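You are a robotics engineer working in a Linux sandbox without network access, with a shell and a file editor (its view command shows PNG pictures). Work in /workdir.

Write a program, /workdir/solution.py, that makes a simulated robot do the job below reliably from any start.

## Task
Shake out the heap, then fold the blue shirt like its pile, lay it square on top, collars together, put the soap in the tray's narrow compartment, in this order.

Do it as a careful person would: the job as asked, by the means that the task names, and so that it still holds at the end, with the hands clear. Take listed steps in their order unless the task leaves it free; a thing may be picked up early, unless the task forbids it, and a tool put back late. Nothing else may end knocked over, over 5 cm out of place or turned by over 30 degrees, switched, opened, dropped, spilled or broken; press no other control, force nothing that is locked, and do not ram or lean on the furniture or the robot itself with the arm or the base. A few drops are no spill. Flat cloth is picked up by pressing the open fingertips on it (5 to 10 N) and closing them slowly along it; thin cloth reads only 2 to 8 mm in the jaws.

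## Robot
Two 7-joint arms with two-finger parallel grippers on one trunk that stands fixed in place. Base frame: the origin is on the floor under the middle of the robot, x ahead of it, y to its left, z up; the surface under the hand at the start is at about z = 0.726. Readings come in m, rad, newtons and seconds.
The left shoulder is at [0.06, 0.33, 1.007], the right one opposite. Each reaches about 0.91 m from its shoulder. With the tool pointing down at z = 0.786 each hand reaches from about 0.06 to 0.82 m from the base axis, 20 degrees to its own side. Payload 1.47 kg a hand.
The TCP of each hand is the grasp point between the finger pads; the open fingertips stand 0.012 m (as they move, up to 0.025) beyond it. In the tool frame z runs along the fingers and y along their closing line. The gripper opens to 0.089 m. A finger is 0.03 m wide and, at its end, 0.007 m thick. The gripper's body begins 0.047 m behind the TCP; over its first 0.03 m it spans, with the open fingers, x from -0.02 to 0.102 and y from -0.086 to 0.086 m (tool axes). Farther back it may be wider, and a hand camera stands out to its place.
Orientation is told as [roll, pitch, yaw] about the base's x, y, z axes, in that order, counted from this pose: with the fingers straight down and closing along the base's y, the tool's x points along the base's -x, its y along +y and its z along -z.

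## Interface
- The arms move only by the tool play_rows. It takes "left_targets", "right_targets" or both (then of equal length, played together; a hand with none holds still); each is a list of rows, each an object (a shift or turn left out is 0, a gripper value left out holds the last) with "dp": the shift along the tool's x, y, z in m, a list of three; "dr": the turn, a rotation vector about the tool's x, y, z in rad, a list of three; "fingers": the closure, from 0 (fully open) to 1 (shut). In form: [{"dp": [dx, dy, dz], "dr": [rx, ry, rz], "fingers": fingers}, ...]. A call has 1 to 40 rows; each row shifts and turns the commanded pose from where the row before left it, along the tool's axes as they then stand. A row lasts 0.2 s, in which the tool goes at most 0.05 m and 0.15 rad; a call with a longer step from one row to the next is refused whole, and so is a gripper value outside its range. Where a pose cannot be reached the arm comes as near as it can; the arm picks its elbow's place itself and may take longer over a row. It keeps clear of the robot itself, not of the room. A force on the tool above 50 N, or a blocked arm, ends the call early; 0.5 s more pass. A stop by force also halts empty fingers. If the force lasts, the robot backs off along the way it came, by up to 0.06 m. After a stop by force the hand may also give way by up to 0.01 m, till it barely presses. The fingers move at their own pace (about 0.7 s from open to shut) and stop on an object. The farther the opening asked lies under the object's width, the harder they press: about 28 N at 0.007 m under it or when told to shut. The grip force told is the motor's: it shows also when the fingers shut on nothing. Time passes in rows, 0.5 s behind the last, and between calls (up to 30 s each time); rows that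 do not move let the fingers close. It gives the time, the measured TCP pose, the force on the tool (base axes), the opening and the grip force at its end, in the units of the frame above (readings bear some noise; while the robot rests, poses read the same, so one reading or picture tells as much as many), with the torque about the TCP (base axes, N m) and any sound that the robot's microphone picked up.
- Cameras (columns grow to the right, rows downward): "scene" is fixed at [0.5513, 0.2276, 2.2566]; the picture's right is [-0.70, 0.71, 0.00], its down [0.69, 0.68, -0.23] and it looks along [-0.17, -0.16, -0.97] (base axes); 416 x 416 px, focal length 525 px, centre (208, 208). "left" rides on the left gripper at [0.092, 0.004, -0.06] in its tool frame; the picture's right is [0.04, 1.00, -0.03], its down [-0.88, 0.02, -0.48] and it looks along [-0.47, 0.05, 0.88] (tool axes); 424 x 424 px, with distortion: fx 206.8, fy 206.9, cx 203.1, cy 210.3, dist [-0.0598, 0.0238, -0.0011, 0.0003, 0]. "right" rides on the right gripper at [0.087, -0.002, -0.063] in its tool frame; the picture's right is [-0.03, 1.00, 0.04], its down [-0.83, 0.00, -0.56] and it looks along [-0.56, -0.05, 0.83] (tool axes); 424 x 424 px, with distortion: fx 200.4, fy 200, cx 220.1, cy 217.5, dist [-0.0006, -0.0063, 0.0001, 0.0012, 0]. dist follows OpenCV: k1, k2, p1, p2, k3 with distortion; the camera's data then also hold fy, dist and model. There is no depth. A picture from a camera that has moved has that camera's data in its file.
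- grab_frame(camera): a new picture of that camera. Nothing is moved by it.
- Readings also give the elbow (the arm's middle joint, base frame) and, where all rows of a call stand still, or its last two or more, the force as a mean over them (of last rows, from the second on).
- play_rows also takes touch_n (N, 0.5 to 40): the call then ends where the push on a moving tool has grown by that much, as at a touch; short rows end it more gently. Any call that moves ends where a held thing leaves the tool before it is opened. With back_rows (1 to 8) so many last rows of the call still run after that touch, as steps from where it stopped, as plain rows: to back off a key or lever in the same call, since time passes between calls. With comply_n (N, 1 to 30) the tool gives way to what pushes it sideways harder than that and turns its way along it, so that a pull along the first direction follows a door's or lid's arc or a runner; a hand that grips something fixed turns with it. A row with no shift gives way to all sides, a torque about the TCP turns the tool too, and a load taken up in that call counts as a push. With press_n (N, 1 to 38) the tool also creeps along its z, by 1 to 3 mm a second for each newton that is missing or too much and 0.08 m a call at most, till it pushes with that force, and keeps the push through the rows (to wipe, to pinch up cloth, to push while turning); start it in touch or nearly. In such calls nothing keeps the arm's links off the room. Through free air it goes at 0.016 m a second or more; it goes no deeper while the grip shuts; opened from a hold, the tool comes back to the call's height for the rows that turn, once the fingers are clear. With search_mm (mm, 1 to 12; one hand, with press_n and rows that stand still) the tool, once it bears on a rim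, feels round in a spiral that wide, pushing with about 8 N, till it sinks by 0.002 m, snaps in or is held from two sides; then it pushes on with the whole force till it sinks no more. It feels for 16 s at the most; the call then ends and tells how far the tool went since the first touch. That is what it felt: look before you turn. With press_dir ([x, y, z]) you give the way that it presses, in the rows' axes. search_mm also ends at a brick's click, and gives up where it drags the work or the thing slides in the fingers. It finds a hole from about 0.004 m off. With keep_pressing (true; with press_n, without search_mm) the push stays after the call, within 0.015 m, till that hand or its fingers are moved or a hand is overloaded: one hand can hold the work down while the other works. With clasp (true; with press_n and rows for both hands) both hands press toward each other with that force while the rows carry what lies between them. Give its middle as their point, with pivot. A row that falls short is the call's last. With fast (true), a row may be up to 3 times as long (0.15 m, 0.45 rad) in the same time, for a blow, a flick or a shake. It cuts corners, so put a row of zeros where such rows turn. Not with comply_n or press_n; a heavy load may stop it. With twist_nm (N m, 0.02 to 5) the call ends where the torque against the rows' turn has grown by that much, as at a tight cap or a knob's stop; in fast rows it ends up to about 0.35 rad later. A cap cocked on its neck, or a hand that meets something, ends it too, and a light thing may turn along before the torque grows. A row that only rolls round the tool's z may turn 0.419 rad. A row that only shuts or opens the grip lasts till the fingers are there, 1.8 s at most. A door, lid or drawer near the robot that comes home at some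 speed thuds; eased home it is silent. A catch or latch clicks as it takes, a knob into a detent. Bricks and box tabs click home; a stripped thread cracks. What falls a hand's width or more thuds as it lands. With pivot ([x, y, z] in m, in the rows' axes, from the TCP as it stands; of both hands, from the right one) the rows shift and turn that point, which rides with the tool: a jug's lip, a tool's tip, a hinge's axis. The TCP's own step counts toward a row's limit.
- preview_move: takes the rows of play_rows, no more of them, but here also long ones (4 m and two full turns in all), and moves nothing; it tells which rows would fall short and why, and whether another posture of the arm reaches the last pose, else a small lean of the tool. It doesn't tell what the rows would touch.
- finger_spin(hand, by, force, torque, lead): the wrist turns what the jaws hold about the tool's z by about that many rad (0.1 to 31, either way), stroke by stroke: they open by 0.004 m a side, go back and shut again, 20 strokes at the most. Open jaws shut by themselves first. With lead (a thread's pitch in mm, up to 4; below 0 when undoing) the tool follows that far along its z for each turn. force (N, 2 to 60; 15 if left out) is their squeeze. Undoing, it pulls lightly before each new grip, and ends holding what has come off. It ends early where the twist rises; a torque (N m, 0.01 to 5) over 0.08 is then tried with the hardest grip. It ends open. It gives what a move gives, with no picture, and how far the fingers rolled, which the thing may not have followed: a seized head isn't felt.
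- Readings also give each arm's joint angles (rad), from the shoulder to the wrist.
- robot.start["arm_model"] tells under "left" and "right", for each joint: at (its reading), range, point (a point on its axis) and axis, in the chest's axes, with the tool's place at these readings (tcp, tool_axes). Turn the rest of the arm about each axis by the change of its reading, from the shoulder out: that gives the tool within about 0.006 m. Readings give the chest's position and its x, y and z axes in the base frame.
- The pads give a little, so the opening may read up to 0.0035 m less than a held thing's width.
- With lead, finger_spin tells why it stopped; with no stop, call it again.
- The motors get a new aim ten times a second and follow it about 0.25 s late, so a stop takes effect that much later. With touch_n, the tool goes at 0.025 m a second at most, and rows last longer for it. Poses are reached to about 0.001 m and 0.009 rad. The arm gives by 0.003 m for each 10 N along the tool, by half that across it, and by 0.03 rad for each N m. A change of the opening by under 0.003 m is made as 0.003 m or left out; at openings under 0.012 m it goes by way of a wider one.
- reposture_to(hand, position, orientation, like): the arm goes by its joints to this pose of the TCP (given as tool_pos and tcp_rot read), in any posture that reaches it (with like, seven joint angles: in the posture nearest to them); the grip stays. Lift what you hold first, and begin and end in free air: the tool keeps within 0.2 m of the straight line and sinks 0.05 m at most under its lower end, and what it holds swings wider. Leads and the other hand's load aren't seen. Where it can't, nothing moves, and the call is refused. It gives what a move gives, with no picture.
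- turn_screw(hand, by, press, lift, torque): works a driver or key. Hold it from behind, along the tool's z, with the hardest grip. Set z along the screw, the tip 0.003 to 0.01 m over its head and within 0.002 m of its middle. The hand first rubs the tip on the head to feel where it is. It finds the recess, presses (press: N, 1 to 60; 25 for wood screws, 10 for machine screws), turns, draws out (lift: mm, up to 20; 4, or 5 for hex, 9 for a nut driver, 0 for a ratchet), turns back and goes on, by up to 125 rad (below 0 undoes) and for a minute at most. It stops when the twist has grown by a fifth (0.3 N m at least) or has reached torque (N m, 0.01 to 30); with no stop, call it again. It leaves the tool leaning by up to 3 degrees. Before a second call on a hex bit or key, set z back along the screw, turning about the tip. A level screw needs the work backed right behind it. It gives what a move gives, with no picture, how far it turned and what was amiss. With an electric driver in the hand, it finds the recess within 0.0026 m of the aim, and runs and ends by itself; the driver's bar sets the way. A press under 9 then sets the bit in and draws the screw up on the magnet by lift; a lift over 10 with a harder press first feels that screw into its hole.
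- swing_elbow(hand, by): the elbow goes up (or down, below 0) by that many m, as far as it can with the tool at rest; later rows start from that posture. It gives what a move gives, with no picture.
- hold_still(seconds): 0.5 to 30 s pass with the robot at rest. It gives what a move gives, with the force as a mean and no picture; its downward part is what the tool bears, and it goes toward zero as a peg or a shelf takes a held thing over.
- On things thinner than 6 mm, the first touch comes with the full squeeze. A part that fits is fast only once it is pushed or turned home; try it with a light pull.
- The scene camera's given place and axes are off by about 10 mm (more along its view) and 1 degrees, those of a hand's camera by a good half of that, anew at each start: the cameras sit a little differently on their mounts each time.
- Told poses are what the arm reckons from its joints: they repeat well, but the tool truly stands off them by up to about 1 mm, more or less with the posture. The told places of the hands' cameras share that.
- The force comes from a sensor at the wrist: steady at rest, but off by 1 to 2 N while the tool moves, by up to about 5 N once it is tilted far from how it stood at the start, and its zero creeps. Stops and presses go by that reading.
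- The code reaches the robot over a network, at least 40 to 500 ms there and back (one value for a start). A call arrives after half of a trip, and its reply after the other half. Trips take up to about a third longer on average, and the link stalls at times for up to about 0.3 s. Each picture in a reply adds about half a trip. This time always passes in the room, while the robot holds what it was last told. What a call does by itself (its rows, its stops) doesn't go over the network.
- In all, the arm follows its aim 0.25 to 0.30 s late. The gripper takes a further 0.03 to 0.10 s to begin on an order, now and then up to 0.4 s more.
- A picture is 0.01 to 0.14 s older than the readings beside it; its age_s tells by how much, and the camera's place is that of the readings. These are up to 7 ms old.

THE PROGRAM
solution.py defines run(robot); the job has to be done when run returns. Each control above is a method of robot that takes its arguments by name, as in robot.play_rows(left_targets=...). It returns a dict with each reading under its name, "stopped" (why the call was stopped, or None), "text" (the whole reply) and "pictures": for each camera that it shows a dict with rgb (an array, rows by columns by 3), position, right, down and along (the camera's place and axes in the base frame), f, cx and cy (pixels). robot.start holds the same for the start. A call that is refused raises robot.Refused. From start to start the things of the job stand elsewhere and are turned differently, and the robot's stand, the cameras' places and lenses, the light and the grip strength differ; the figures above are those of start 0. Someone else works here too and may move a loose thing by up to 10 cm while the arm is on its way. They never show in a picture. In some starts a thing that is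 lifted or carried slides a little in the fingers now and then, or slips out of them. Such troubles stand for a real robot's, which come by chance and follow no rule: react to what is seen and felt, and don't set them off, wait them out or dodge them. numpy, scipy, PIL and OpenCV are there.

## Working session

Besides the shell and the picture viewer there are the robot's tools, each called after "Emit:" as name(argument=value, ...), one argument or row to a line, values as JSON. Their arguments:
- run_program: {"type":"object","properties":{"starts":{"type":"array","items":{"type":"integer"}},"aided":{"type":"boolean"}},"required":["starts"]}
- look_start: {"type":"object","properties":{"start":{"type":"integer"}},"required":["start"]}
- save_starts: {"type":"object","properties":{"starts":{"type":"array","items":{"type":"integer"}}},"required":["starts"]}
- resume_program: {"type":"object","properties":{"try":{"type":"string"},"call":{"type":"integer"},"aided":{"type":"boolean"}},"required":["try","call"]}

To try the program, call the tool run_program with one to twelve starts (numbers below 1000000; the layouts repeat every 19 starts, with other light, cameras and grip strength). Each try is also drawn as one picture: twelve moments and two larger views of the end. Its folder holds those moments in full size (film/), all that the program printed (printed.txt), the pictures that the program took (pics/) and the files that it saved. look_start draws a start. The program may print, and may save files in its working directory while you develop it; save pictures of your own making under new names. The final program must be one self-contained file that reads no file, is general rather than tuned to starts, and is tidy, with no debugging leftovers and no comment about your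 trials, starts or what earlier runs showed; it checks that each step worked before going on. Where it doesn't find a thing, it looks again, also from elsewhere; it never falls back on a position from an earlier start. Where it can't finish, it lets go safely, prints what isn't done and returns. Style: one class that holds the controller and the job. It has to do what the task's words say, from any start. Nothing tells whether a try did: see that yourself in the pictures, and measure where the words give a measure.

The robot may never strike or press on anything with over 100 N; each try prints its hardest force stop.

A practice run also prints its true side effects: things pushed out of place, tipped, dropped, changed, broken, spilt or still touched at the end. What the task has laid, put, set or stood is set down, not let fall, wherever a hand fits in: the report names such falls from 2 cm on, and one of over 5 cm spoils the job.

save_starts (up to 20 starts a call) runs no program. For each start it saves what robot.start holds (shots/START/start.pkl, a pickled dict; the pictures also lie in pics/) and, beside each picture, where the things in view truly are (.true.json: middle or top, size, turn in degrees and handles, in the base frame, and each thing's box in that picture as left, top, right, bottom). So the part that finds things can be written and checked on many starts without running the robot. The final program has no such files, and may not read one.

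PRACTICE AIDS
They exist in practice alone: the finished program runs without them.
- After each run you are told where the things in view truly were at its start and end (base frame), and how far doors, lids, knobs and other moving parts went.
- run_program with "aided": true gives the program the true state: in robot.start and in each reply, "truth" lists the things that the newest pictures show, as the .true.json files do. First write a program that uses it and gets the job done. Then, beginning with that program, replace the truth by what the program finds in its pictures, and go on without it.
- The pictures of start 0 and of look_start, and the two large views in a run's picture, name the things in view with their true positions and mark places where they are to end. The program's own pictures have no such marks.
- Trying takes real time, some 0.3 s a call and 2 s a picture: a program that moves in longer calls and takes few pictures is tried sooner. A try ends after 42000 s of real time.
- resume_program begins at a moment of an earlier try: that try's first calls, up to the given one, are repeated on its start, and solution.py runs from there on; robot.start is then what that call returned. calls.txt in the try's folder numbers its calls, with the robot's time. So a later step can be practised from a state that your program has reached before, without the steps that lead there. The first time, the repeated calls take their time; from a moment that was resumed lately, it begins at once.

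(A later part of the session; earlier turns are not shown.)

View /workdir/dbg/t.png

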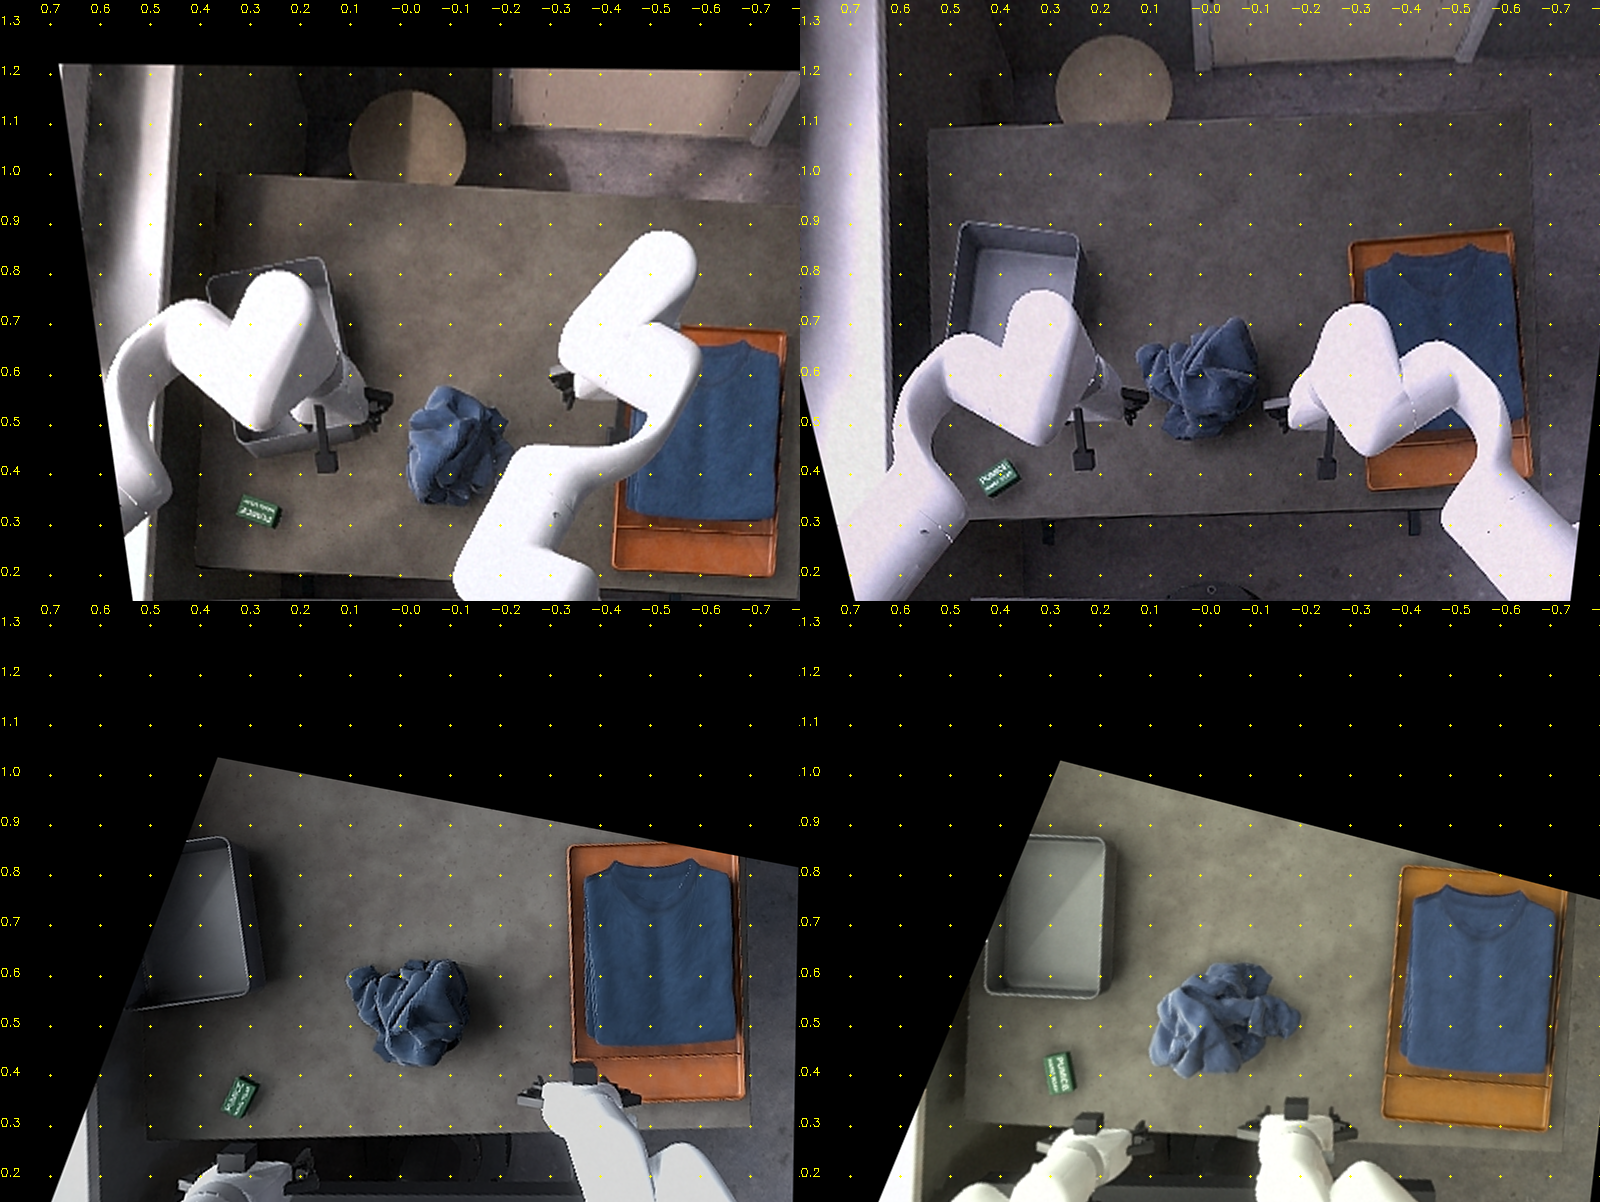

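```bash
mkdir -p /workdir/dev && cd /workdir/dev && cat > lib.py <<'E'
import time, pickle
import numpy as np, cv2
from scipy.spatial.transform import Rotation as Rot
np.set_printoptions(precision=3, suppress=True, linewidth=200)
DOWN = np.diag([-1.0, 1.0, -1.0])
HANDS = ("left", "right")
def rpy(r=0, p=0, y=0):
    return Rot.from_euler("xyz", [r, p, y], degrees=True).as_matrix() @ DOWN
class C:
    def __init__(s, robot):
        s.robot = robot; s.r = robot.start; s.n = 0; s.t0 = time.time(); s.truth = robot.start.get('truth')
    def call(s, name, **k):
        t = time.time()
        r = getattr(s.robot, name)(**k)
        s.n += 1
        if 'left_tool_pos' in r: s.r = r
        if r.get('truth'): s.truth = r['truth']
        print(f"[{s.n}] {name} real {time.time()-t:.1f} t={r.get('t')} stop={r.get('stopped')} pics={list(r.get('pictures',{}))}",
              *[f"{h[0]}:{s.r[h+'_tool_pos']} w={s.r[h+'_gripper_width']} F={s.r[h+'_wrist_force']}" for h in HANDS] if name!='grab_frame' else [])
        return r
    def pose(s, h):
        return np.array(s.r[h + "_tool_pos"]), Rot.from_euler("xyz", s.r[h + "_tcp_rot"]).as_matrix() @ DOWN
    def pic(s, cam):
        return s.call('grab_frame', camera=cam)['pictures'][cam]
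    def shirt(s):
        tr = s.truth['things'] if isinstance(s.truth, dict) and 'things' in s.truth else s.truth
        for t in tr:
            if t['name'] == 'blue shirt': return t
    def go(s, *legs, v=0.25, w=0.7, **opt):
        """legs: dicts hand -> (pos, R, fingers); optional 'v','n'"""
        hands = [h for h in HANDS if any(h in l for l in legs)]
        cur = {h: s.pose(h) for h in hands}
        rows = {h: [] for h in hands}
        for l in legs:
            tgt = {}
            n = l.get('n', 1)
            for h in hands:
                p, R, f = (tuple(l.get(h, ())) + (None,) * 3)[:3]
                p = cur[h][0] if p is None else np.array(p, float); R = cur[h][1] if R is None else R
                rv = Rot.from_matrix(cur[h][1].T @ R).as_rotvec()
                tgt[h] = p, R, f, rv
                n = max(n, int(np.ceil(np.linalg.norm(p - cur[h][0]) / (l.get('v', v) * 0.199))), int(np.ceil(np.linalg.norm(rv) / (l.get('w', w) * 0.2))))
            for h in hands:
                p, R, f, rv = tgt[h]
                for i in range(n):
                    Ri = cur[h][1] @ Rot.from_rotvec(rv * i / n).as_matrix()
                    row = dict(dp=(Ri.T @ (p - cur[h][0]) / n).tolist(), dr=(rv / n).tolist())
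                    if f is not None: row['fingers'] = float(f)
                    rows[h].append(row)
                cur[h] = p, R
        N = len(rows[hands[0]])
        for i in range(0, N, 40):
            r = s.call('play_rows', **{h + '_targets': rows[h][i:i + 40] for h in hands}, **opt)
            if r['stopped']: break
        return r
E
cat > mk.sh <<'E'
#!/bin/bash
cd /workdir/dev; cat lib.py "$@" > ../solution.py; python3 -m py_compile ../solution.py
E
chmod +x mk.sh
cat > e1.py <<'E'
def run(robot):
    c = C(robot)
    print(c.truth)
    sh = c.shirt(); ce = np.array(sh['centre'])
    r=c.go(dict(right=([0.66,-0.45,0.98], rpy(0,15,0)), left=([ce[0],ce[1],0.95], rpy())))
    print(r['text']); print(r.keys())
    r=c.call('grab_frame',camera='right'); print(r['text'], r.keys())
    r=c.go(dict(left=([ce[0],ce[1],0.79], rpy())))
    r=c.go(dict(left=(None,None,1)))
    print(r['text'])
    r=c.go(dict(left=([0.5,0.0,1.45], rpy(-60,0,0)), right=([0.35,-0.45,1.1], rpy(60,0,0))))
    print(r['text'])
    c.pic('scene'); c.pic('right'); print(c.shirt())
E
./mk.sh e1.py
```

```text
(no output)
```

Emit:
run_program(
  starts=[0],
  aided=true,
)

```text
start 0: the program ran to its end; ended at 11 s after 7 calls; force stops 0; side effects: work shirt is still touched; picture: runs/002_start0/film.png
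truly, at the start (base frame, m): blue shirt middle [0.577, -0.004, 0.77], its own corners (two of the hem, then the upper outer ends) [[0.67, 0.004, 0.729], [0.567, -0.022, 0.728], [0.657, 0.121, 0.738], [0.646, -0.063, 0.727]], the middle of its top edge [0.468, 0.027, 0.73], 12% lying open; soap middle [0.46, 0.447, 0.739], turned -130.0 degrees; tray's narrow compartment top [0.403, -0.457, 0.73], turned -88.0 degrees; orange van tray middle [0.603, -0.451, 0.735], turned -88.0 degrees; folded blue shirt middle [0.64, -0.453, 0.759], turned -87.0 degrees; folded blue shirt middle [0.655, -0.446, 0.739], turned -89.0 degrees
truly, at the end (base frame, m): blue shirt middle [0.511, -0.039, 1.307], its own corners (two of the hem, then the upper outer ends) [[0.567, 0.018, 1.242], [0.497, -0.07, 1.329], [0.529, -0.04, 1.165], [0.607, -0.045, 1.111]], the middle of its top edge [0.41, -0.12, 1.157], 10% lying open; soap middle [0.46, 0.447, 0.739], turned -130.0 degrees; tray's narrow compartment top [0.403, -0.457, 0.73], turned -88.0 degrees; folded blue shirt middle [0.64, -0.453, 0.759], turned -87.0 degrees; orange van tray middle [0.603, -0.451, 0.735], turned -88.0 degrees
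-0.9, -0.2, -0.1]
t: 7.5
left_tool_pos: [0.577, -0.0047, 0.7905]
left_tcp_rot: [-0.007, 0.0, -0.005]
left_wrist_force: [-0.1, 0.4, 2.2]
left_mean force: [0.03, 0.09, 2.14]
left_torque: [-0.07, -0.01, -0.02]
left_gripper_width: 0.0133
left_finger_force: 27.8
left_joint angles: [0.895, 0.738, -0.408, 1.571, 0.354, 0.902, -2.784]
left_elbow: [0.2221, 0.161, 1.1912]
right_tool_pos: [0.6599, -0.4505, 0.9801]
right_tcp_rot: [-0.003, 0.26, -0.002]
right_wrist_force: [-0.9, -0.2, -0.1]
right_mean force: [-0.79, -0.27, -0.03]
right_torque: [0.03, -0.13, -0.01]
right_gripper_width: 0.0889
right_finger_force: 0.1
right_joint angles: [2.653, -1.121, -1.833, 0.571, -1.093, 2.075, -3.054]
right_elbow: [0.3221, -0.4121, 1.122]
left joints allow a turn about the tool's z of: [0.873, -6.109]
chest position: [0.0001, -0.0001, 1.007]
chest axes: [[1.0, 0.0, 0.0], [0.0, 1.0, 0.0], [0.0, 0.0, 1.0]]
[5] play_rows real 59.4 t=11.0 stop=None pics=[] l:[0.4998, -0.0046, 1.4346] w=0.0121 F=[-0.1, 0.2, -1.6] r:[0.3502, -0.4503, 1.1011] w=0.0889 F=[-1.5, 0.2, 2.0]
t: 11.0
left_tool_pos: [0.4998, -0.0046, 1.4346]
left_tcp_rot: [-1.014, -0.002, 0.007]
left_wrist_force: [-0.1, 0.2, -1.6]
left_torque: [0.09, 0.01, 0.01]
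left_gripper_width: 0.0121
left_finger_force: 25.9
left_joint angles: [0.349, 0.497, -0.361, 0.37, 1.255, 1.803, -2.436]
left_elbow: [0.2379, 0.2849, 1.241]
left hand out of reach, approached as far as the arm can: row 14 (row 14: the arm is stretched; short by 0.015 m and 0.017 rad)
right_tool_pos: [0.3502, -0.4503, 1.1011]
right_tcp_rot: [1.049, 0.004, 0.004]
right_wrist_force: [-1.5, 0.2, 2.0]
right_torque: [-0.27, -0.11, -0.21]
right_gripper_width: 0.0889
right_finger_force: 0.1
right_joint angles: [1.143, -1.58, -1.066, 1.99, -0.276, 1.768, -2.716]
right_elbow: [-0.0199, -0.616, 1.0299]
left joints allow a turn about the tool's z of: [0.524, -5.411]
right joints allow a turn about the tool's z of: [6.283, -0.698]
chest position: [0.0001, -0.0001, 1.007]
chest axes: [[1.0, -0.0001, 0.0], [0.0001, 1.0, 0.0], [0.0, 0.0, 1.0]]
[6] grab_frame real 2.0 t=None stop=None pics=['scene']
[7] grab_frame real 2.9 t=None stop=None pics=['right']
{'name': 'blue shirt', 'centre': [0.511, -0.04, 1.307], 'corners': [[0.392, -0.116, 1.156], [0.565, -0.139, 1.144], [0.642, 0.004, 1.221], [0.424, 0.018, 1.446]], 'top_z': 1.466, 'own_corners': [[0.567, 0.016, 1.242], [0.497, -0.072, 1.329], [0.526, -0.043, 1.164], [0.607, -0.04, 1.114]], 'lies_open': 0.1, 'neck': [0.411, -0.126, 1.159]}
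```

```bash
cd /workdir; ls -R runs/002_start0; grep -E '^\[|dict_keys' runs/002_start0/printed.txt | cut -c1-400; cat runs/002_start0/calls.txt | cut -c1-200
```

```text
runs/002_start0:
calls.txt
film
film.png
pics
printed.txt
solution.py

runs/002_start0/film:
00_0s.png
01_0s.png
02_8s.png
03_8s.png
04_8s.png
05_8s.png
06_11s.png
07_11s.png
08_11s.png
09_11s.png
10_11s.png
11_11s.png

runs/002_start0/pics:
000_left.json
000_left.png
000_right.json
000_right.png
000_scene.json
000_scene.png
002_right.json
002_right.png
007_scene.json
007_scene.png
008_right.json
008_right.png
[{'name': 'blue shirt', 'centre': [0.577, -0.004, 0.77], 'corners': [[0.468, 0.066, 0.736], [0.514, -0.08, 0.788], [0.667, -0.074, 0.729], [0.642, 0.141, 0.733]], 'top_z': 0.87, 'own_corners': [[0.67, 0.004, 0.729], [0.567, -0.022, 0.728], [0.657, 0.121, 0.738], [0.646, -0.063, 0.727]], 'lies_open': 0.12, 'neck': [0.468, 0.027, 0.73]}, {'name': 'soap', 'centre': [0.46, 0.447, 0.739], 'size': [0.07
[1] play_rows real 1.6 t=2.7 stop=None pics=[] l:[0.5775, -0.0039, 0.9497] w=0.0889 F=[0.2, 0.1, -0.4] r:[0.6602, -0.4496, 0.9801] w=0.0889 F=[-0.5, -0.4, -0.4]
dict_keys(['stopped', 'text', 't', 'left_tool_pos', 'left_tcp_rot', 'left_wrist_force', 'left_torque', 'left_gripper_width', 'left_finger_force', 'left_joint angles', 'left_elbow', 'right_tool_pos', 'right_tcp_rot', 'right_wrist_force', 'right_torque', 'right_gripper_width', 'right_finger_force', 'right_joint angles', 'right_elbow', "left joints allow a turn about the tool's z of", "right joints a
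[2] grab_frame real 0.5 t=None stop=None pics=['right']
taken dict_keys(['stopped', 'text', 'taken', 'truth', 'pictures'])
[3] play_rows real 8.2 t=4.3 stop=None pics=[] l:[0.5773, -0.005, 0.7911] w=0.0889 F=[0.7, 0.0, 1.7] r:[0.6599, -0.4504, 0.9801] w=0.0889 F=[-0.7, -0.2, 0.0]
[4] play_rows real 59.4 t=7.5 stop=None pics=[] l:[0.577, -0.0047, 0.7905] w=0.0133 F=[-0.1, 0.4, 2.2] r:[0.6599, -0.4505, 0.9801] w=0.0889 F=[-0.9, -0.2, -0.1]
[5] play_rows real 59.4 t=11.0 stop=None pics=[] l:[0.4998, -0.0046, 1.4346] w=0.0121 F=[-0.1, 0.2, -1.6] r:[0.3502, -0.4503, 1.1011] w=0.0889 F=[-1.5, 0.2, 2.0]
[6] grab_frame real 2.0 t=None stop=None pics=['scene']
[7] grab_frame real 2.9 t=None stop=None pics=['right']
1 2.7 s play_rows
2 2.8 s grab_frame
3 4.3 s play_rows
4 7.5 s play_rows
5 11.0 s play_rows
6 11.1 s grab_frame
7 11.3 s grab_frame
```

View /workdir/runs/002_start0/film.png

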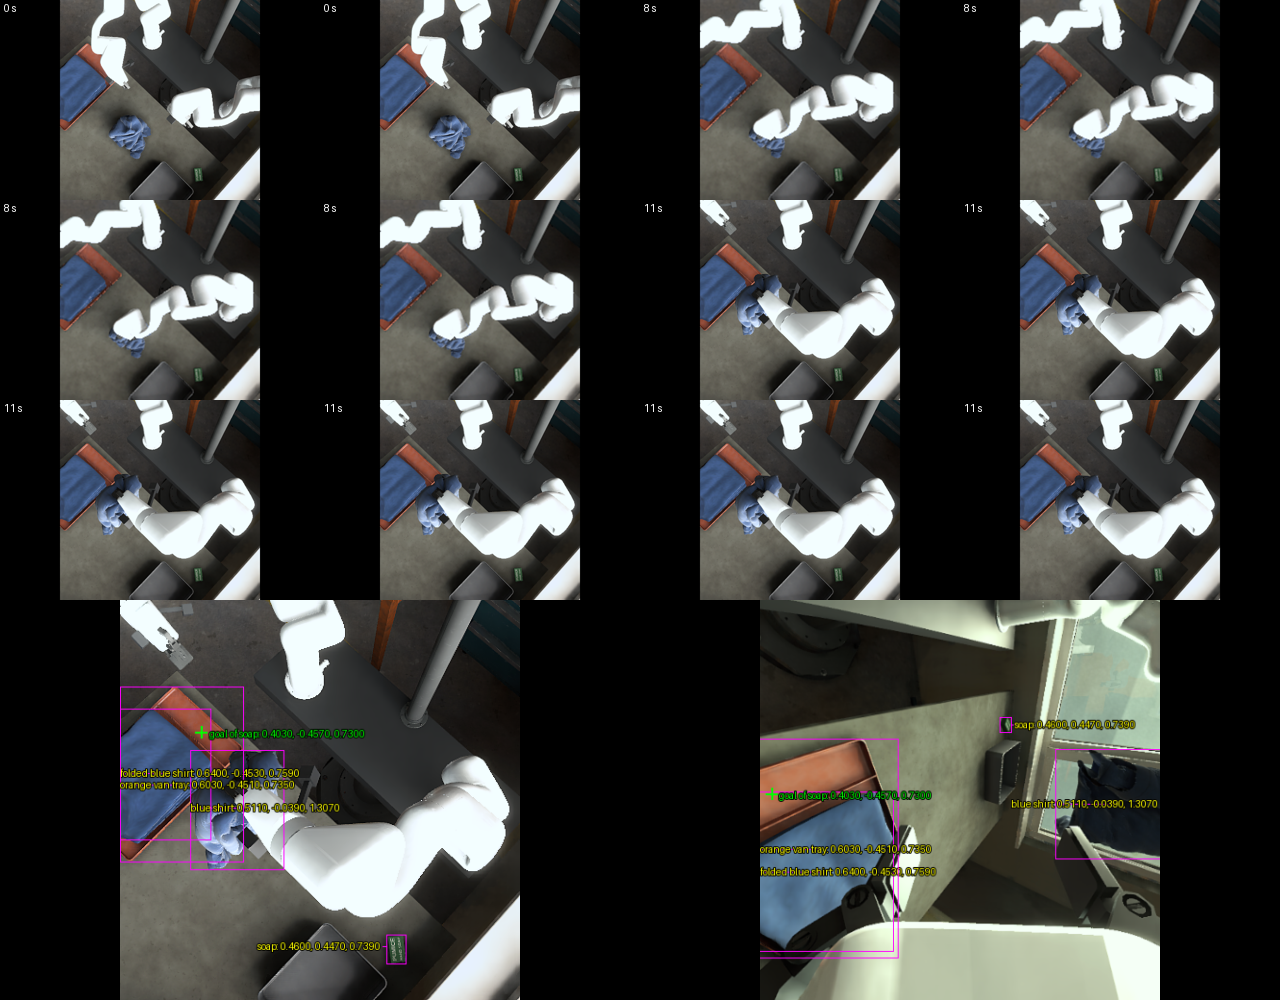

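```bash
cd /workdir; python3 -c "
import cv2,numpy as np
ims=[cv2.resize(cv2.imread('runs/002_start0/pics/'+n),(900,900),interpolation=cv2.INTER_CUBIC) for n in ['002_right.png','008_right.png']]
cv2.imwrite('dbg/t.png',np.hstack(ims))
import mujoco; print(mujoco.__version__)
for cam in ['right']:
    ims=[cv2.imread(f'shots/{i}/pics/000_{cam}.png') for i in range(20)]
"; lscpu | head -30; ls $(python3 -c "import numpy,os;print(os.path.dirname(os.path.dirname(numpy.__file__)))")
```

```text
3.10.0
OpenGL
PIL
__pycache__
absl
absl_py-2.2.2.dist-info
etils
etils-1.12.0.dist-info
fsspec
fsspec-2024.12.0.dist-info
glfw
glfw-2.10.0.dist-info
importlib_resources
importlib_resources-6.4.4.dist-info
mujoco
mujoco-3.10.0.dist-info
mujoco.libs
numpy
numpy-2.3.5.dist-info
numpy.libs
pillow-12.3.0.dist-info
pillow.libs
pyopengl-3.1.10.dist-info
scipy
scipy-1.16.1.dist-info
scipy.libs
typing_extensions-4.15.0.dist-info
typing_extensions.py
zipp
zipp-3.21.0.dist-infobash: lscpu: command not found
```

View /workdir/dbg/t.png

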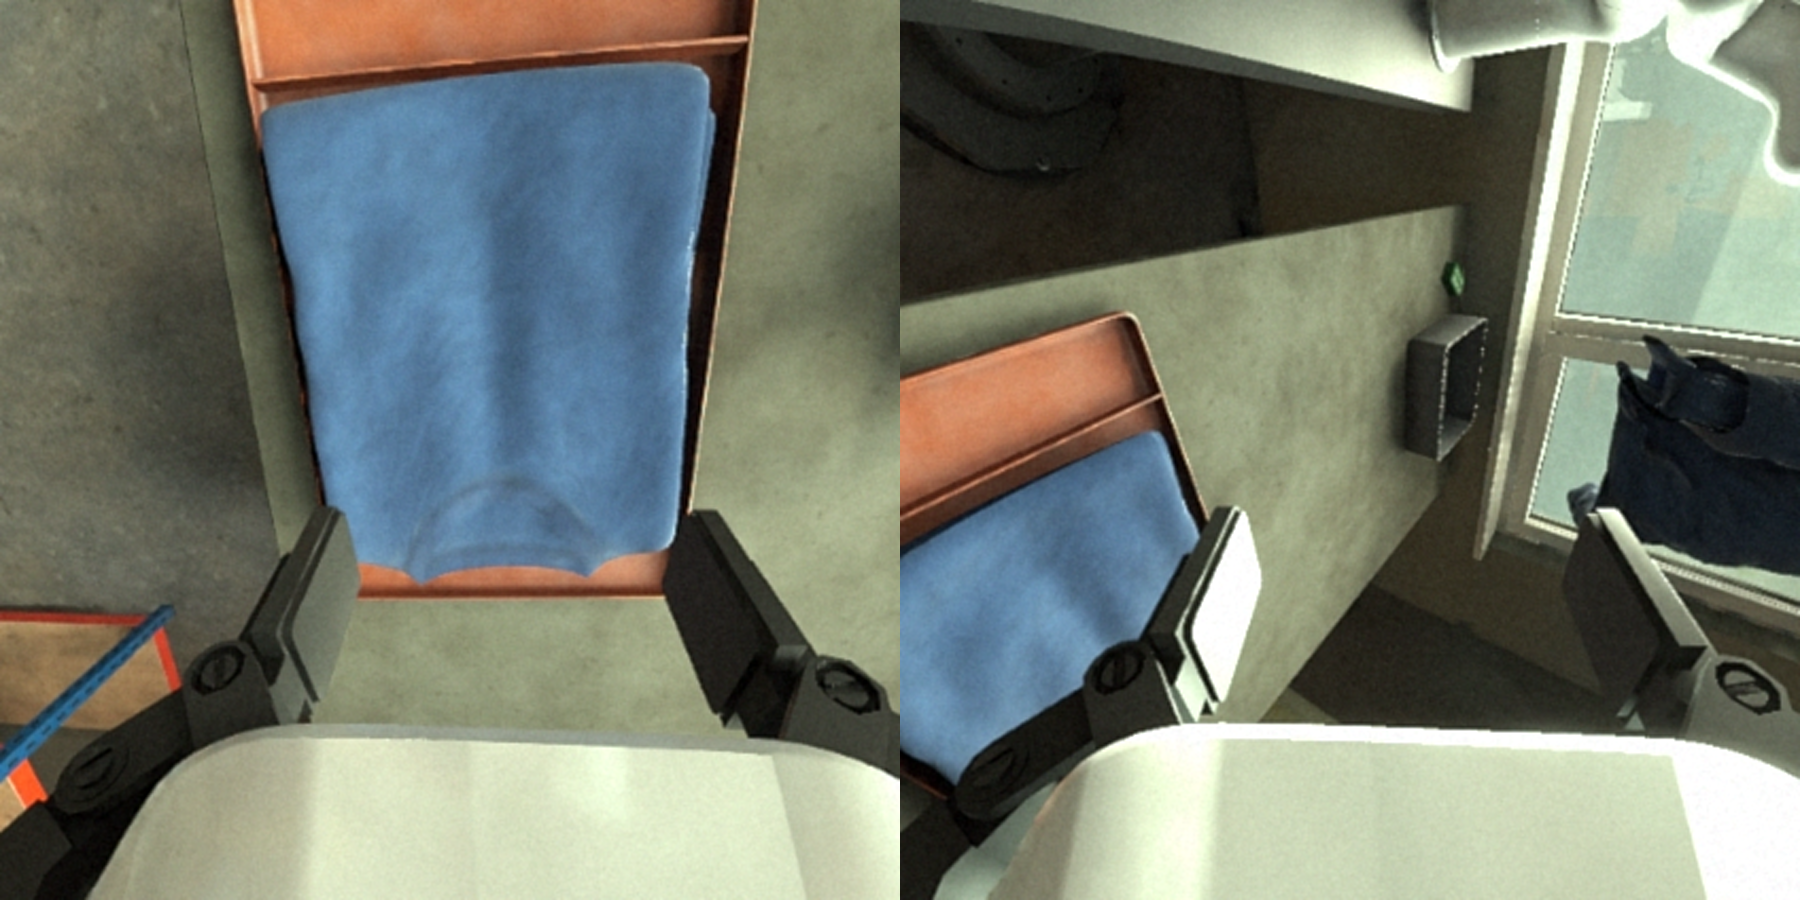

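Emit:
run_program(
  starts=[0,4,12,15],
  aided=true,
)

```text
start 0: the program ran to its end; ended at 11 s after 9 calls; force stops 0; side effects: work shirt is still touched; picture: runs/003_start0/film.png
truly, at the start (base frame, m): blue shirt middle [0.577, -0.004, 0.77], its own corners (two of the hem, then the upper outer ends) [[0.67, 0.004, 0.729], [0.567, -0.022, 0.728], [0.657, 0.121, 0.738], [0.646, -0.063, 0.727]], the middle of its top edge [0.468, 0.027, 0.73], 12% lying open; soap middle [0.46, 0.447, 0.739], turned -130.0 degrees; tray's narrow compartment top [0.403, -0.457, 0.73], turned -88.0 degrees; orange van tray middle [0.603, -0.451, 0.735], turned -88.0 degrees; folded blue shirt middle [0.64, -0.453, 0.759], turned -87.0 degrees; folded blue shirt middle [0.655, -0.446, 0.739], turned -89.0 degrees
truly, at the end (base frame, m): blue shirt middle [0.618, 0.008, 0.839], its own corners (two of the hem, then the upper outer ends) [[0.671, 0.004, 0.728], [0.569, -0.017, 0.728], [0.637, 0.089, 1.161], [0.645, -0.063, 0.727]], the middle of its top edge [0.588, 0.108, 0.791], 13% lying open; soap middle [0.46, 0.447, 0.739], turned -130.0 degrees; tray's narrow compartment top [0.403, -0.457, 0.73], turned -88.0 degrees; folded blue shirt middle [0.64, -0.453, 0.759], turned -87.0 degrees; orange van tray middle [0.603, -0.451, 0.735], turned -88.0 degrees; folded blue shirt middle [0.655, -0.446, 0.739], turned -89.0 degrees
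[[1.0, 0.0, 0.0001], [0.0, 1.0, 0.0], [-0.0001, 0.0, 1.0]]
[5] play_rows real 31.6 t=8.8 stop=None pics=[] l:[0.6199, 0.0935, 1.1719] w=0.0031 F=[0.1, 0.0, -0.9] r:[0.4193, -0.5006, 1.1206] w=0.0889 F=[-1.0, 0.4, 1.5]
{'name': 'blue shirt', 'centre': [0.619, 0.007, 0.837], 'corners': [[0.521, -0.065, 0.748], [0.697, -0.095, 0.783], [0.737, 0.054, 0.82], [0.533, 0.096, 0.746]], 'top_z': 1.168, 'own_corners': [[0.671, 0.004, 0.728], [0.569, -0.017, 0.728], [0.64, 0.09, 1.158], [0.645, -0.063, 0.727]], 'lies_open': 0.12, 'neck': [0.594, 0.103, 0.789]}
[6] grab_frame real 1.7 t=None stop=None pics=['right']
{'name': 'blue shirt', 'centre': [0.619, 0.007, 0.837], 'corners': [[0.521, -0.065, 0.748], [0.697, -0.094, 0.783], [0.734, 0.056, 0.82], [0.533, 0.096, 0.745]], 'top_z': 1.168, 'own_corners': [[0.671, 0.004, 0.728], [0.569, -0.017, 0.728], [0.64, 0.09, 1.158], [0.645, -0.063, 0.727]], 'lies_open': 0.12, 'neck': [0.594, 0.105, 0.788]}
[7] play_rows real 20.2 t=10.9 stop=None pics=[] l:[0.6169, 0.0935, 1.1755] w=0.0031 F=[0.0, -0.1, -0.8] r:[0.4194, -0.5005, 1.1205] w=0.0889 F=[-0.9, 0.3, 1.4]
t: 10.9
left_tool_pos: [0.6169, 0.0935, 1.1755]
left_tcp_rot: [-0.242, 0.004, 0.0]
left_wrist_force: [0.0, -0.1, -0.8]
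left_torque: [0.05, -0.01, 0.01]
left_gripper_width: 0.0031
left_finger_force: 27.8
left_joint angles: [0.33, 0.75, -0.162, 0.358, 0.379, 1.962, -2.768]
left_elbow: [0.288, 0.2609, 1.1861]
left hand out of reach, approached as far as the arm can: row 1 (row 1: the arm is stretched; short by 0.123 m and 0.0 rad)
right_tool_pos: [0.4194, -0.5005, 1.1205]
right_tcp_rot: [0.735, -0.004, -0.002]
right_wrist_force: [-0.9, 0.3, 1.4]
right_torque: [-0.18, -0.1, -0.09]
right_gripper_width: 0.0889
right_finger_force: 0.2
right_joint angles: [1.363, -1.271, -1.089, 1.613, -0.429, 1.899, -2.841]
right_elbow: [0.0491, -0.6059, 1.1169]
left joints allow a turn about the tool's z of: [0.349, -5.934]
chest position: [0.0001, -0.0001, 1.007]
chest axes: [[1.0, 0.0, 0.0], [0.0, 1.0, 0.0], [0.0, 0.0, 1.0]]
[8] grab_frame real 1.8 t=None stop=None pics=['right']
{'name': 'blue shirt', 'centre': [0.618, 0.008, 0.839], 'corners': [[0.51, -0.016, 0.739], [0.66, -0.105, 0.764], [0.75, 0.012, 0.804], [0.621, 0.152, 0.849]], 'top_z': 1.172, 'own_corners': [[0.671, 0.004, 0.728], [0.569, -0.017, 0.728], [0.637, 0.089, 1.161], [0.645, -0.063, 0.727]], 'lies_open': 0.13, 'neck': [0.587, 0.108, 0.791]}
[9] grab_frame real 1.9 t=None stop=None pics=['scene']
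wall 1799065927.8417041

start 4: the program ran to its end; ended at 16 s after 9 calls; force stops 0; side effects: work shirt is still touched; picture: runs/003_start4/film.png
truly, at the start (base frame, m): blue shirt middle [0.555, 0.064, 0.777], its own corners (two of the hem, then the upper outer ends) [[0.494, 0.027, 0.739], [0.606, 0.063, 0.745], [0.57, -0.03, 0.738], [0.515, 0.096, 0.738]], the middle of its top edge [0.679, -0.003, 0.745], 13% lying open; soap middle [0.422, 0.392, 0.749], turned -145.0 degrees; tray's narrow compartment top [0.502, -0.479, 0.741], turned -85.0 degrees
truly, at the end (base frame, m): blue shirt middle [0.539, 0.04, 0.853], its own corners (two of the hem, then the upper outer ends) [[0.49, 0.027, 0.738], [0.608, 0.054, 0.739], [0.584, -0.056, 0.905], [0.515, 0.096, 0.738]], the middle of its top edge [0.592, -0.036, 0.837], 12% lying open; soap middle [0.422, 0.392, 0.749], turned -145.0 degrees; tray's narrow compartment top [0.502, -0.479, 0.741], turned -85.0 degrees; folded blue shirt middle [0.734, -0.463, 0.77], turned -84.0 degrees; orange van tray middle [0.698, -0.462, 0.746], turned -85.0 degrees
[0.0, 1.0, 0.0], [-0.0001, 0.0, 1.0]]
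[5] play_rows real 28.2 t=14.9 stop=None pics=[] l:[0.5654, -0.0113, 1.0514] w=0.0057 F=[-0.2, 0.0, -0.9] r:[0.4497, -0.5, 1.0994] w=0.0889 F=[-0.2, -0.1, 0.3]
{'name': 'blue shirt', 'centre': [0.539, 0.04, 0.85], 'corners': [[0.452, -0.01, 0.789], [0.601, -0.091, 0.921], [0.629, 0.119, 0.738], [0.455, 0.137, 0.809]], 'top_z': 1.059, 'own_corners': [[0.49, 0.027, 0.738], [0.608, 0.057, 0.742], [0.582, -0.063, 0.902], [0.515, 0.096, 0.738]], 'lies_open': 0.12, 'neck': [0.598, -0.05, 0.834]}
[6] grab_frame real 2.1 t=None stop=None pics=['right']
{'name': 'blue shirt', 'centre': [0.539, 0.041, 0.85], 'corners': [[0.453, -0.014, 0.819], [0.603, -0.086, 0.917], [0.629, 0.119, 0.738], [0.456, 0.139, 0.809]], 'top_z': 1.059, 'own_corners': [[0.49, 0.027, 0.738], [0.608, 0.057, 0.743], [0.583, -0.057, 0.899], [0.515, 0.096, 0.738]], 'lies_open': 0.12, 'neck': [0.589, -0.042, 0.833]}
[7] play_rows real 12.0 t=15.9 stop=None pics=[] l:[0.5646, -0.0104, 1.057] w=0.0057 F=[0.0, 0.3, -1.0] r:[0.4497, -0.5001, 1.0994] w=0.0889 F=[-0.2, -0.4, 0.4]
t: 15.9
left_tool_pos: [0.5646, -0.0104, 1.057]
left_tcp_rot: [0.0, -0.003, -0.168]
left_wrist_force: [0.0, 0.3, -1.0]
left_torque: [-0.05, -0.02, -0.07]
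left_gripper_width: 0.0057
left_finger_force: 20.7
left_joint angles: [3.067, -0.988, -1.559, 1.038, -1.063, 1.861, -2.265]
left_elbow: [0.3081, 0.2961, 1.1691]
left hand out of reach, approached as far as the arm can: row 1 (row 1: joint 1 at its end (1 is at the shoulder); short by 0.111 m and 0.0 rad)
right_tool_pos: [0.4497, -0.5001, 1.0994]
right_tcp_rot: [0.52, -0.003, -0.004]
right_wrist_force: [-0.2, -0.4, 0.4]
right_torque: [0.03, -0.03, -0.02]
right_gripper_width: 0.0889
right_finger_force: 0.1
right_joint angles: [1.4, -1.141, -1.141, 1.627, -0.545, 1.845, -2.896]
right_elbow: [0.0629, -0.5921, 1.1491]
left joints allow a turn about the tool's z of: [0.698, -5.236]
chest position: [0.0, 0.0, 1.0068]
chest axes: [[1.0, 0.0, 0.0], [0.0, 1.0, 0.0], [0.0, 0.0, 1.0]]
[8] grab_frame real 2.0 t=None stop=None pics=['right']
{'name': 'blue shirt', 'centre': [0.538, 0.04, 0.853], 'corners': [[0.452, -0.011, 0.793], [0.604, -0.084, 0.923], [0.629, 0.119, 0.738], [0.454, 0.135, 0.812]], 'top_z': 1.065, 'own_corners': [[0.49, 0.027, 0.738], [0.608, 0.054, 0.739], [0.583, -0.055, 0.905], [0.515, 0.096, 0.738]], 'lies_open': 0.12, 'neck': [0.589, -0.031, 0.837]}
[9] grab_frame real 2.6 t=None stop=None pics=['scene']
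wall 1799066082.0731711

start 12: the program ran to its end; ended at 14 s after 9 calls; force stops 0; side effects: work shirt is still touched; picture: runs/003_start12/film.png
truly, at the start (base frame, m): blue shirt middle [0.559, 0.079, 0.761], its own corners (two of the hem, then the upper outer ends) [[0.506, 0.109, 0.741], [0.58, 0.108, 0.73], [0.489, -0.063, 0.729], [0.518, 0.12, 0.729]], the middle of its top edge [0.691, 0.027, 0.732], 15% lying open; soap middle [0.461, 0.34, 0.742], turned 52.0 degrees; tray's narrow compartment top [0.382, -0.425, 0.732], turned -94.0 degrees; washing basket middle [0.759, 0.367, 0.77], turned -4.0 degrees; folded blue shirt middle [0.636, -0.446, 0.762], turned -93.0 degrees; orange van tray middle [0.596, -0.44, 0.738], turned -94.0 degrees; folded blue shirt middle [0.654, -0.442, 0.741], turned -95.0 degrees
truly, at the end (base frame, m): blue shirt middle [0.519, 0.049, 0.806], its own corners (two of the hem, then the upper outer ends) [[0.505, 0.109, 0.74], [0.569, 0.089, 0.733], [0.509, -0.061, 1.043], [0.518, 0.12, 0.729]], the middle of its top edge [0.61, -0.062, 0.73], 17% lying open; soap middle [0.461, 0.34, 0.742], turned 52.0 degrees; tray's narrow compartment top [0.382, -0.425, 0.732], turned -94.0 degrees; folded blue shirt middle [0.636, -0.446, 0.762], turned -93.0 degrees; orange van tray middle [0.596, -0.44, 0.738], turned -94.0 degrees; folded blue shirt middle [0.654, -0.442, 0.741], turned -95.0 degrees
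[[1.0, 0.0, 0.0], [0.0, 1.0, 0.0], [0.0, 0.0, 1.0]]
[5] play_rows real 28.5 t=12.0 stop=None pics=[] l:[0.4976, -0.0496, 1.0663] w=0.0028 F=[0.0, 0.0, -0.4] r:[0.4509, -0.4529, 1.0965] w=0.0887 F=[-0.4, -0.1, 0.0]
{'name': 'blue shirt', 'centre': [0.519, 0.049, 0.805], 'corners': [[0.444, -0.064, 0.96], [0.588, -0.103, 0.752], [0.636, 0.14, 0.73], [0.495, 0.199, 0.751]], 'top_z': 1.05, 'own_corners': [[0.505, 0.109, 0.74], [0.569, 0.089, 0.733], [0.509, -0.062, 1.039], [0.518, 0.12, 0.729]], 'lies_open': 0.17, 'neck': [0.61, -0.062, 0.73]}
[6] grab_frame real 2.6 t=None stop=None pics=['right']
{'name': 'blue shirt', 'centre': [0.519, 0.049, 0.805], 'corners': [[0.445, -0.064, 0.96], [0.588, -0.103, 0.752], [0.636, 0.14, 0.73], [0.495, 0.199, 0.751]], 'top_z': 1.05, 'own_corners': [[0.505, 0.109, 0.74], [0.569, 0.089, 0.733], [0.509, -0.062, 1.039], [0.518, 0.12, 0.729]], 'lies_open': 0.17, 'neck': [0.61, -0.062, 0.73]}
[7] play_rows real 9.2 t=13.1 stop=None pics=[] l:[0.4973, -0.0486, 1.0705] w=0.0028 F=[0.0, -0.2, -0.3] r:[0.4509, -0.4529, 1.0966] w=0.0887 F=[0.0, 0.0, 0.3]
t: 13.1
left_tool_pos: [0.4973, -0.0486, 1.0705]
left_tcp_rot: [-0.006, 0.003, -0.11]
left_wrist_force: [0.0, -0.2, -0.3]
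left_torque: [0.03, -0.01, -0.05]
left_gripper_width: 0.0028
left_finger_force: 25.7
left_joint angles: [3.053, -0.848, -1.623, 1.199, -0.866, 1.775, -2.084]
left_elbow: [0.2851, 0.2981, 1.1992]
left hand out of reach, approached as far as the arm can: row 1 (row 1: joint 1 at its end (1 is at the shoulder); short by 0.143 m and 0.0 rad)
right_tool_pos: [0.4509, -0.4529, 1.0966]
right_tcp_rot: [0.435, 0.0, 0.0]
right_wrist_force: [0.0, 0.0, 0.3]
right_torque: [-0.02, -0.01, 0.0]
right_gripper_width: 0.0887
right_finger_force: 0.1
right_joint angles: [1.361, -1.054, -1.115, 1.765, -0.518, 1.745, -2.843]
right_elbow: [0.0559, -0.5781, 1.1723]
left joints allow a turn about the tool's z of: [1.047, -5.061]
chest position: [0.0, 0.0001, 1.0071]
chest axes: [[1.0, 0.0, 0.0], [0.0, 1.0, 0.0], [0.0, 0.0, 1.0]]
[8] grab_frame real 2.1 t=None stop=None pics=['right']
{'name': 'blue shirt', 'centre': [0.519, 0.049, 0.806], 'corners': [[0.444, -0.062, 0.964], [0.59, -0.102, 0.757], [0.636, 0.14, 0.73], [0.495, 0.199, 0.751]], 'top_z': 1.054, 'own_corners': [[0.505, 0.109, 0.74], [0.569, 0.089, 0.734], [0.508, -0.061, 1.043], [0.518, 0.12, 0.729]], 'lies_open': 0.17, 'neck': [0.61, -0.062, 0.73]}
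[9] grab_frame real 2.8 t=None stop=None pics=['scene']
wall 1799065926.2356453

start 15: the program ran to its end; ended at 15 s after 9 calls; force stops 0; side effects: none; picture: runs/003_start15/film.png
truly, at the start (base frame, m): blue shirt middle [0.498, -0.016, 0.764], its own corners (two of the hem, then the upper outer ends) [[0.41, -0.032, 0.726], [0.532, -0.028, 0.725], [0.48, -0.176, 0.73], [0.438, 0.034, 0.725]], the middle of its top edge [0.613, -0.063, 0.728], 13% lying open; soap middle [0.388, 0.294, 0.738], turned -168.0 degrees; tray's narrow compartment top [0.341, -0.521, 0.728], turned -94.0 degrees
truly, at the end (base frame, m): blue shirt middle [0.498, -0.016, 0.764], its own corners (two of the hem, then the upper outer ends) [[0.41, -0.032, 0.726], [0.532, -0.028, 0.725], [0.48, -0.176, 0.73], [0.438, 0.034, 0.725]], the middle of its top edge [0.613, -0.063, 0.728], 13% lying open; soap middle [0.388, 0.294, 0.738], turned -168.0 degrees; tray's narrow compartment top [0.341, -0.521, 0.728], turned -94.0 degrees; folded blue shirt middle [0.59, -0.541, 0.758], turned -93.0 degrees; orange van tray middle [0.551, -0.535, 0.734], turned -94.0 degrees; folded blue shirt middle [0.607, -0.539, 0.737], turned -95.0 degrees

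chest axes: [[1.0, 0.0, 0.0], [0.0, 1.0, 0.0], [0.0, 0.0, 1.0]]
[5] play_rows real 9.8 t=11.2 stop=None pics=[] l:[0.4803, -0.1596, 1.0681] w=0.0 F=[0.0, 0.2, 0.1] r:[0.4494, -0.5006, 1.1001] w=0.0889 F=[-0.1, 0.0, -0.1]
{'name': 'blue shirt', 'centre': [0.498, -0.016, 0.764], 'corners': [[0.399, 0.032, 0.797], [0.501, -0.187, 0.728], [0.61, -0.103, 0.735], [0.528, 0.09, 0.773]], 'top_z': 0.857, 'own_corners': [[0.41, -0.032, 0.726], [0.532, -0.028, 0.725], [0.48, -0.176, 0.73], [0.438, 0.034, 0.725]], 'lies_open': 0.13, 'neck': [0.613, -0.063, 0.728]}
[6] grab_frame real 1.0 t=None stop=None pics=['right']
{'name': 'blue shirt', 'centre': [0.498, -0.016, 0.764], 'corners': [[0.399, 0.032, 0.797], [0.501, -0.187, 0.728], [0.61, -0.103, 0.735], [0.528, 0.09, 0.773]], 'top_z': 0.857, 'own_corners': [[0.41, -0.032, 0.726], [0.532, -0.028, 0.725], [0.48, -0.176, 0.73], [0.438, 0.034, 0.725]], 'lies_open': 0.13, 'neck': [0.613, -0.063, 0.728]}
[7] play_rows real 2.1 t=13.8 stop=None pics=[] l:[0.4776, -0.1546, 1.0799] w=0.0 F=[0.1, -0.1, 0.3] r:[0.4494, -0.5005, 1.1001] w=0.0889 F=[-0.1, -0.1, 0.0]
t: 13.8
left_tool_pos: [0.4776, -0.1546, 1.0799]
left_tcp_rot: [-0.002, -0.007, -0.143]
left_wrist_force: [0.1, -0.1, 0.3]
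left_torque: [0.0, 0.01, 0.01]
left_gripper_width: 0.0
left_finger_force: 20.6
left_joint angles: [0.733, 1.021, 1.25, 0.257, -1.122, 2.018, -2.283]
left_elbow: [0.2191, 0.1198, 1.1459]
left hand out of reach, approached as far as the arm can: row 1 (row 1: the arm is stretched; short by 0.103 m and 0.0 rad)
right_tool_pos: [0.4494, -0.5005, 1.1001]
right_tcp_rot: [0.524, 0.002, -0.002]
right_wrist_force: [-0.1, -0.1, 0.0]
right_torque: [0.01, -0.01, -0.03]
right_gripper_width: 0.0889
right_finger_force: 0.1
right_joint angles: [1.415, -1.157, -1.133, 1.614, -0.557, 1.862, -2.883]
right_elbow: [0.067, -0.594, 1.145]
left joints allow a turn about the tool's z of: [0.873, -5.411]
chest position: [-0.0001, -0.0, 1.007]
chest axes: [[1.0, 0.0, 0.0], [0.0, 1.0, 0.0], [0.0, 0.0, 1.0]]
[8] grab_frame real 0.7 t=None stop=None pics=['right']
{'name': 'blue shirt', 'centre': [0.498, -0.016, 0.764], 'corners': [[0.399, 0.032, 0.797], [0.501, -0.187, 0.728], [0.61, -0.103, 0.735], [0.528, 0.09, 0.773]], 'top_z': 0.857, 'own_corners': [[0.41, -0.032, 0.726], [0.532, -0.028, 0.725], [0.48, -0.176, 0.73], [0.438, 0.034, 0.725]], 'lies_open': 0.13, 'neck': [0.613, -0.063, 0.728]}
[9] grab_frame real 0.9 t=None stop=None pics=['scene']
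wall 1799065862.5834389
```

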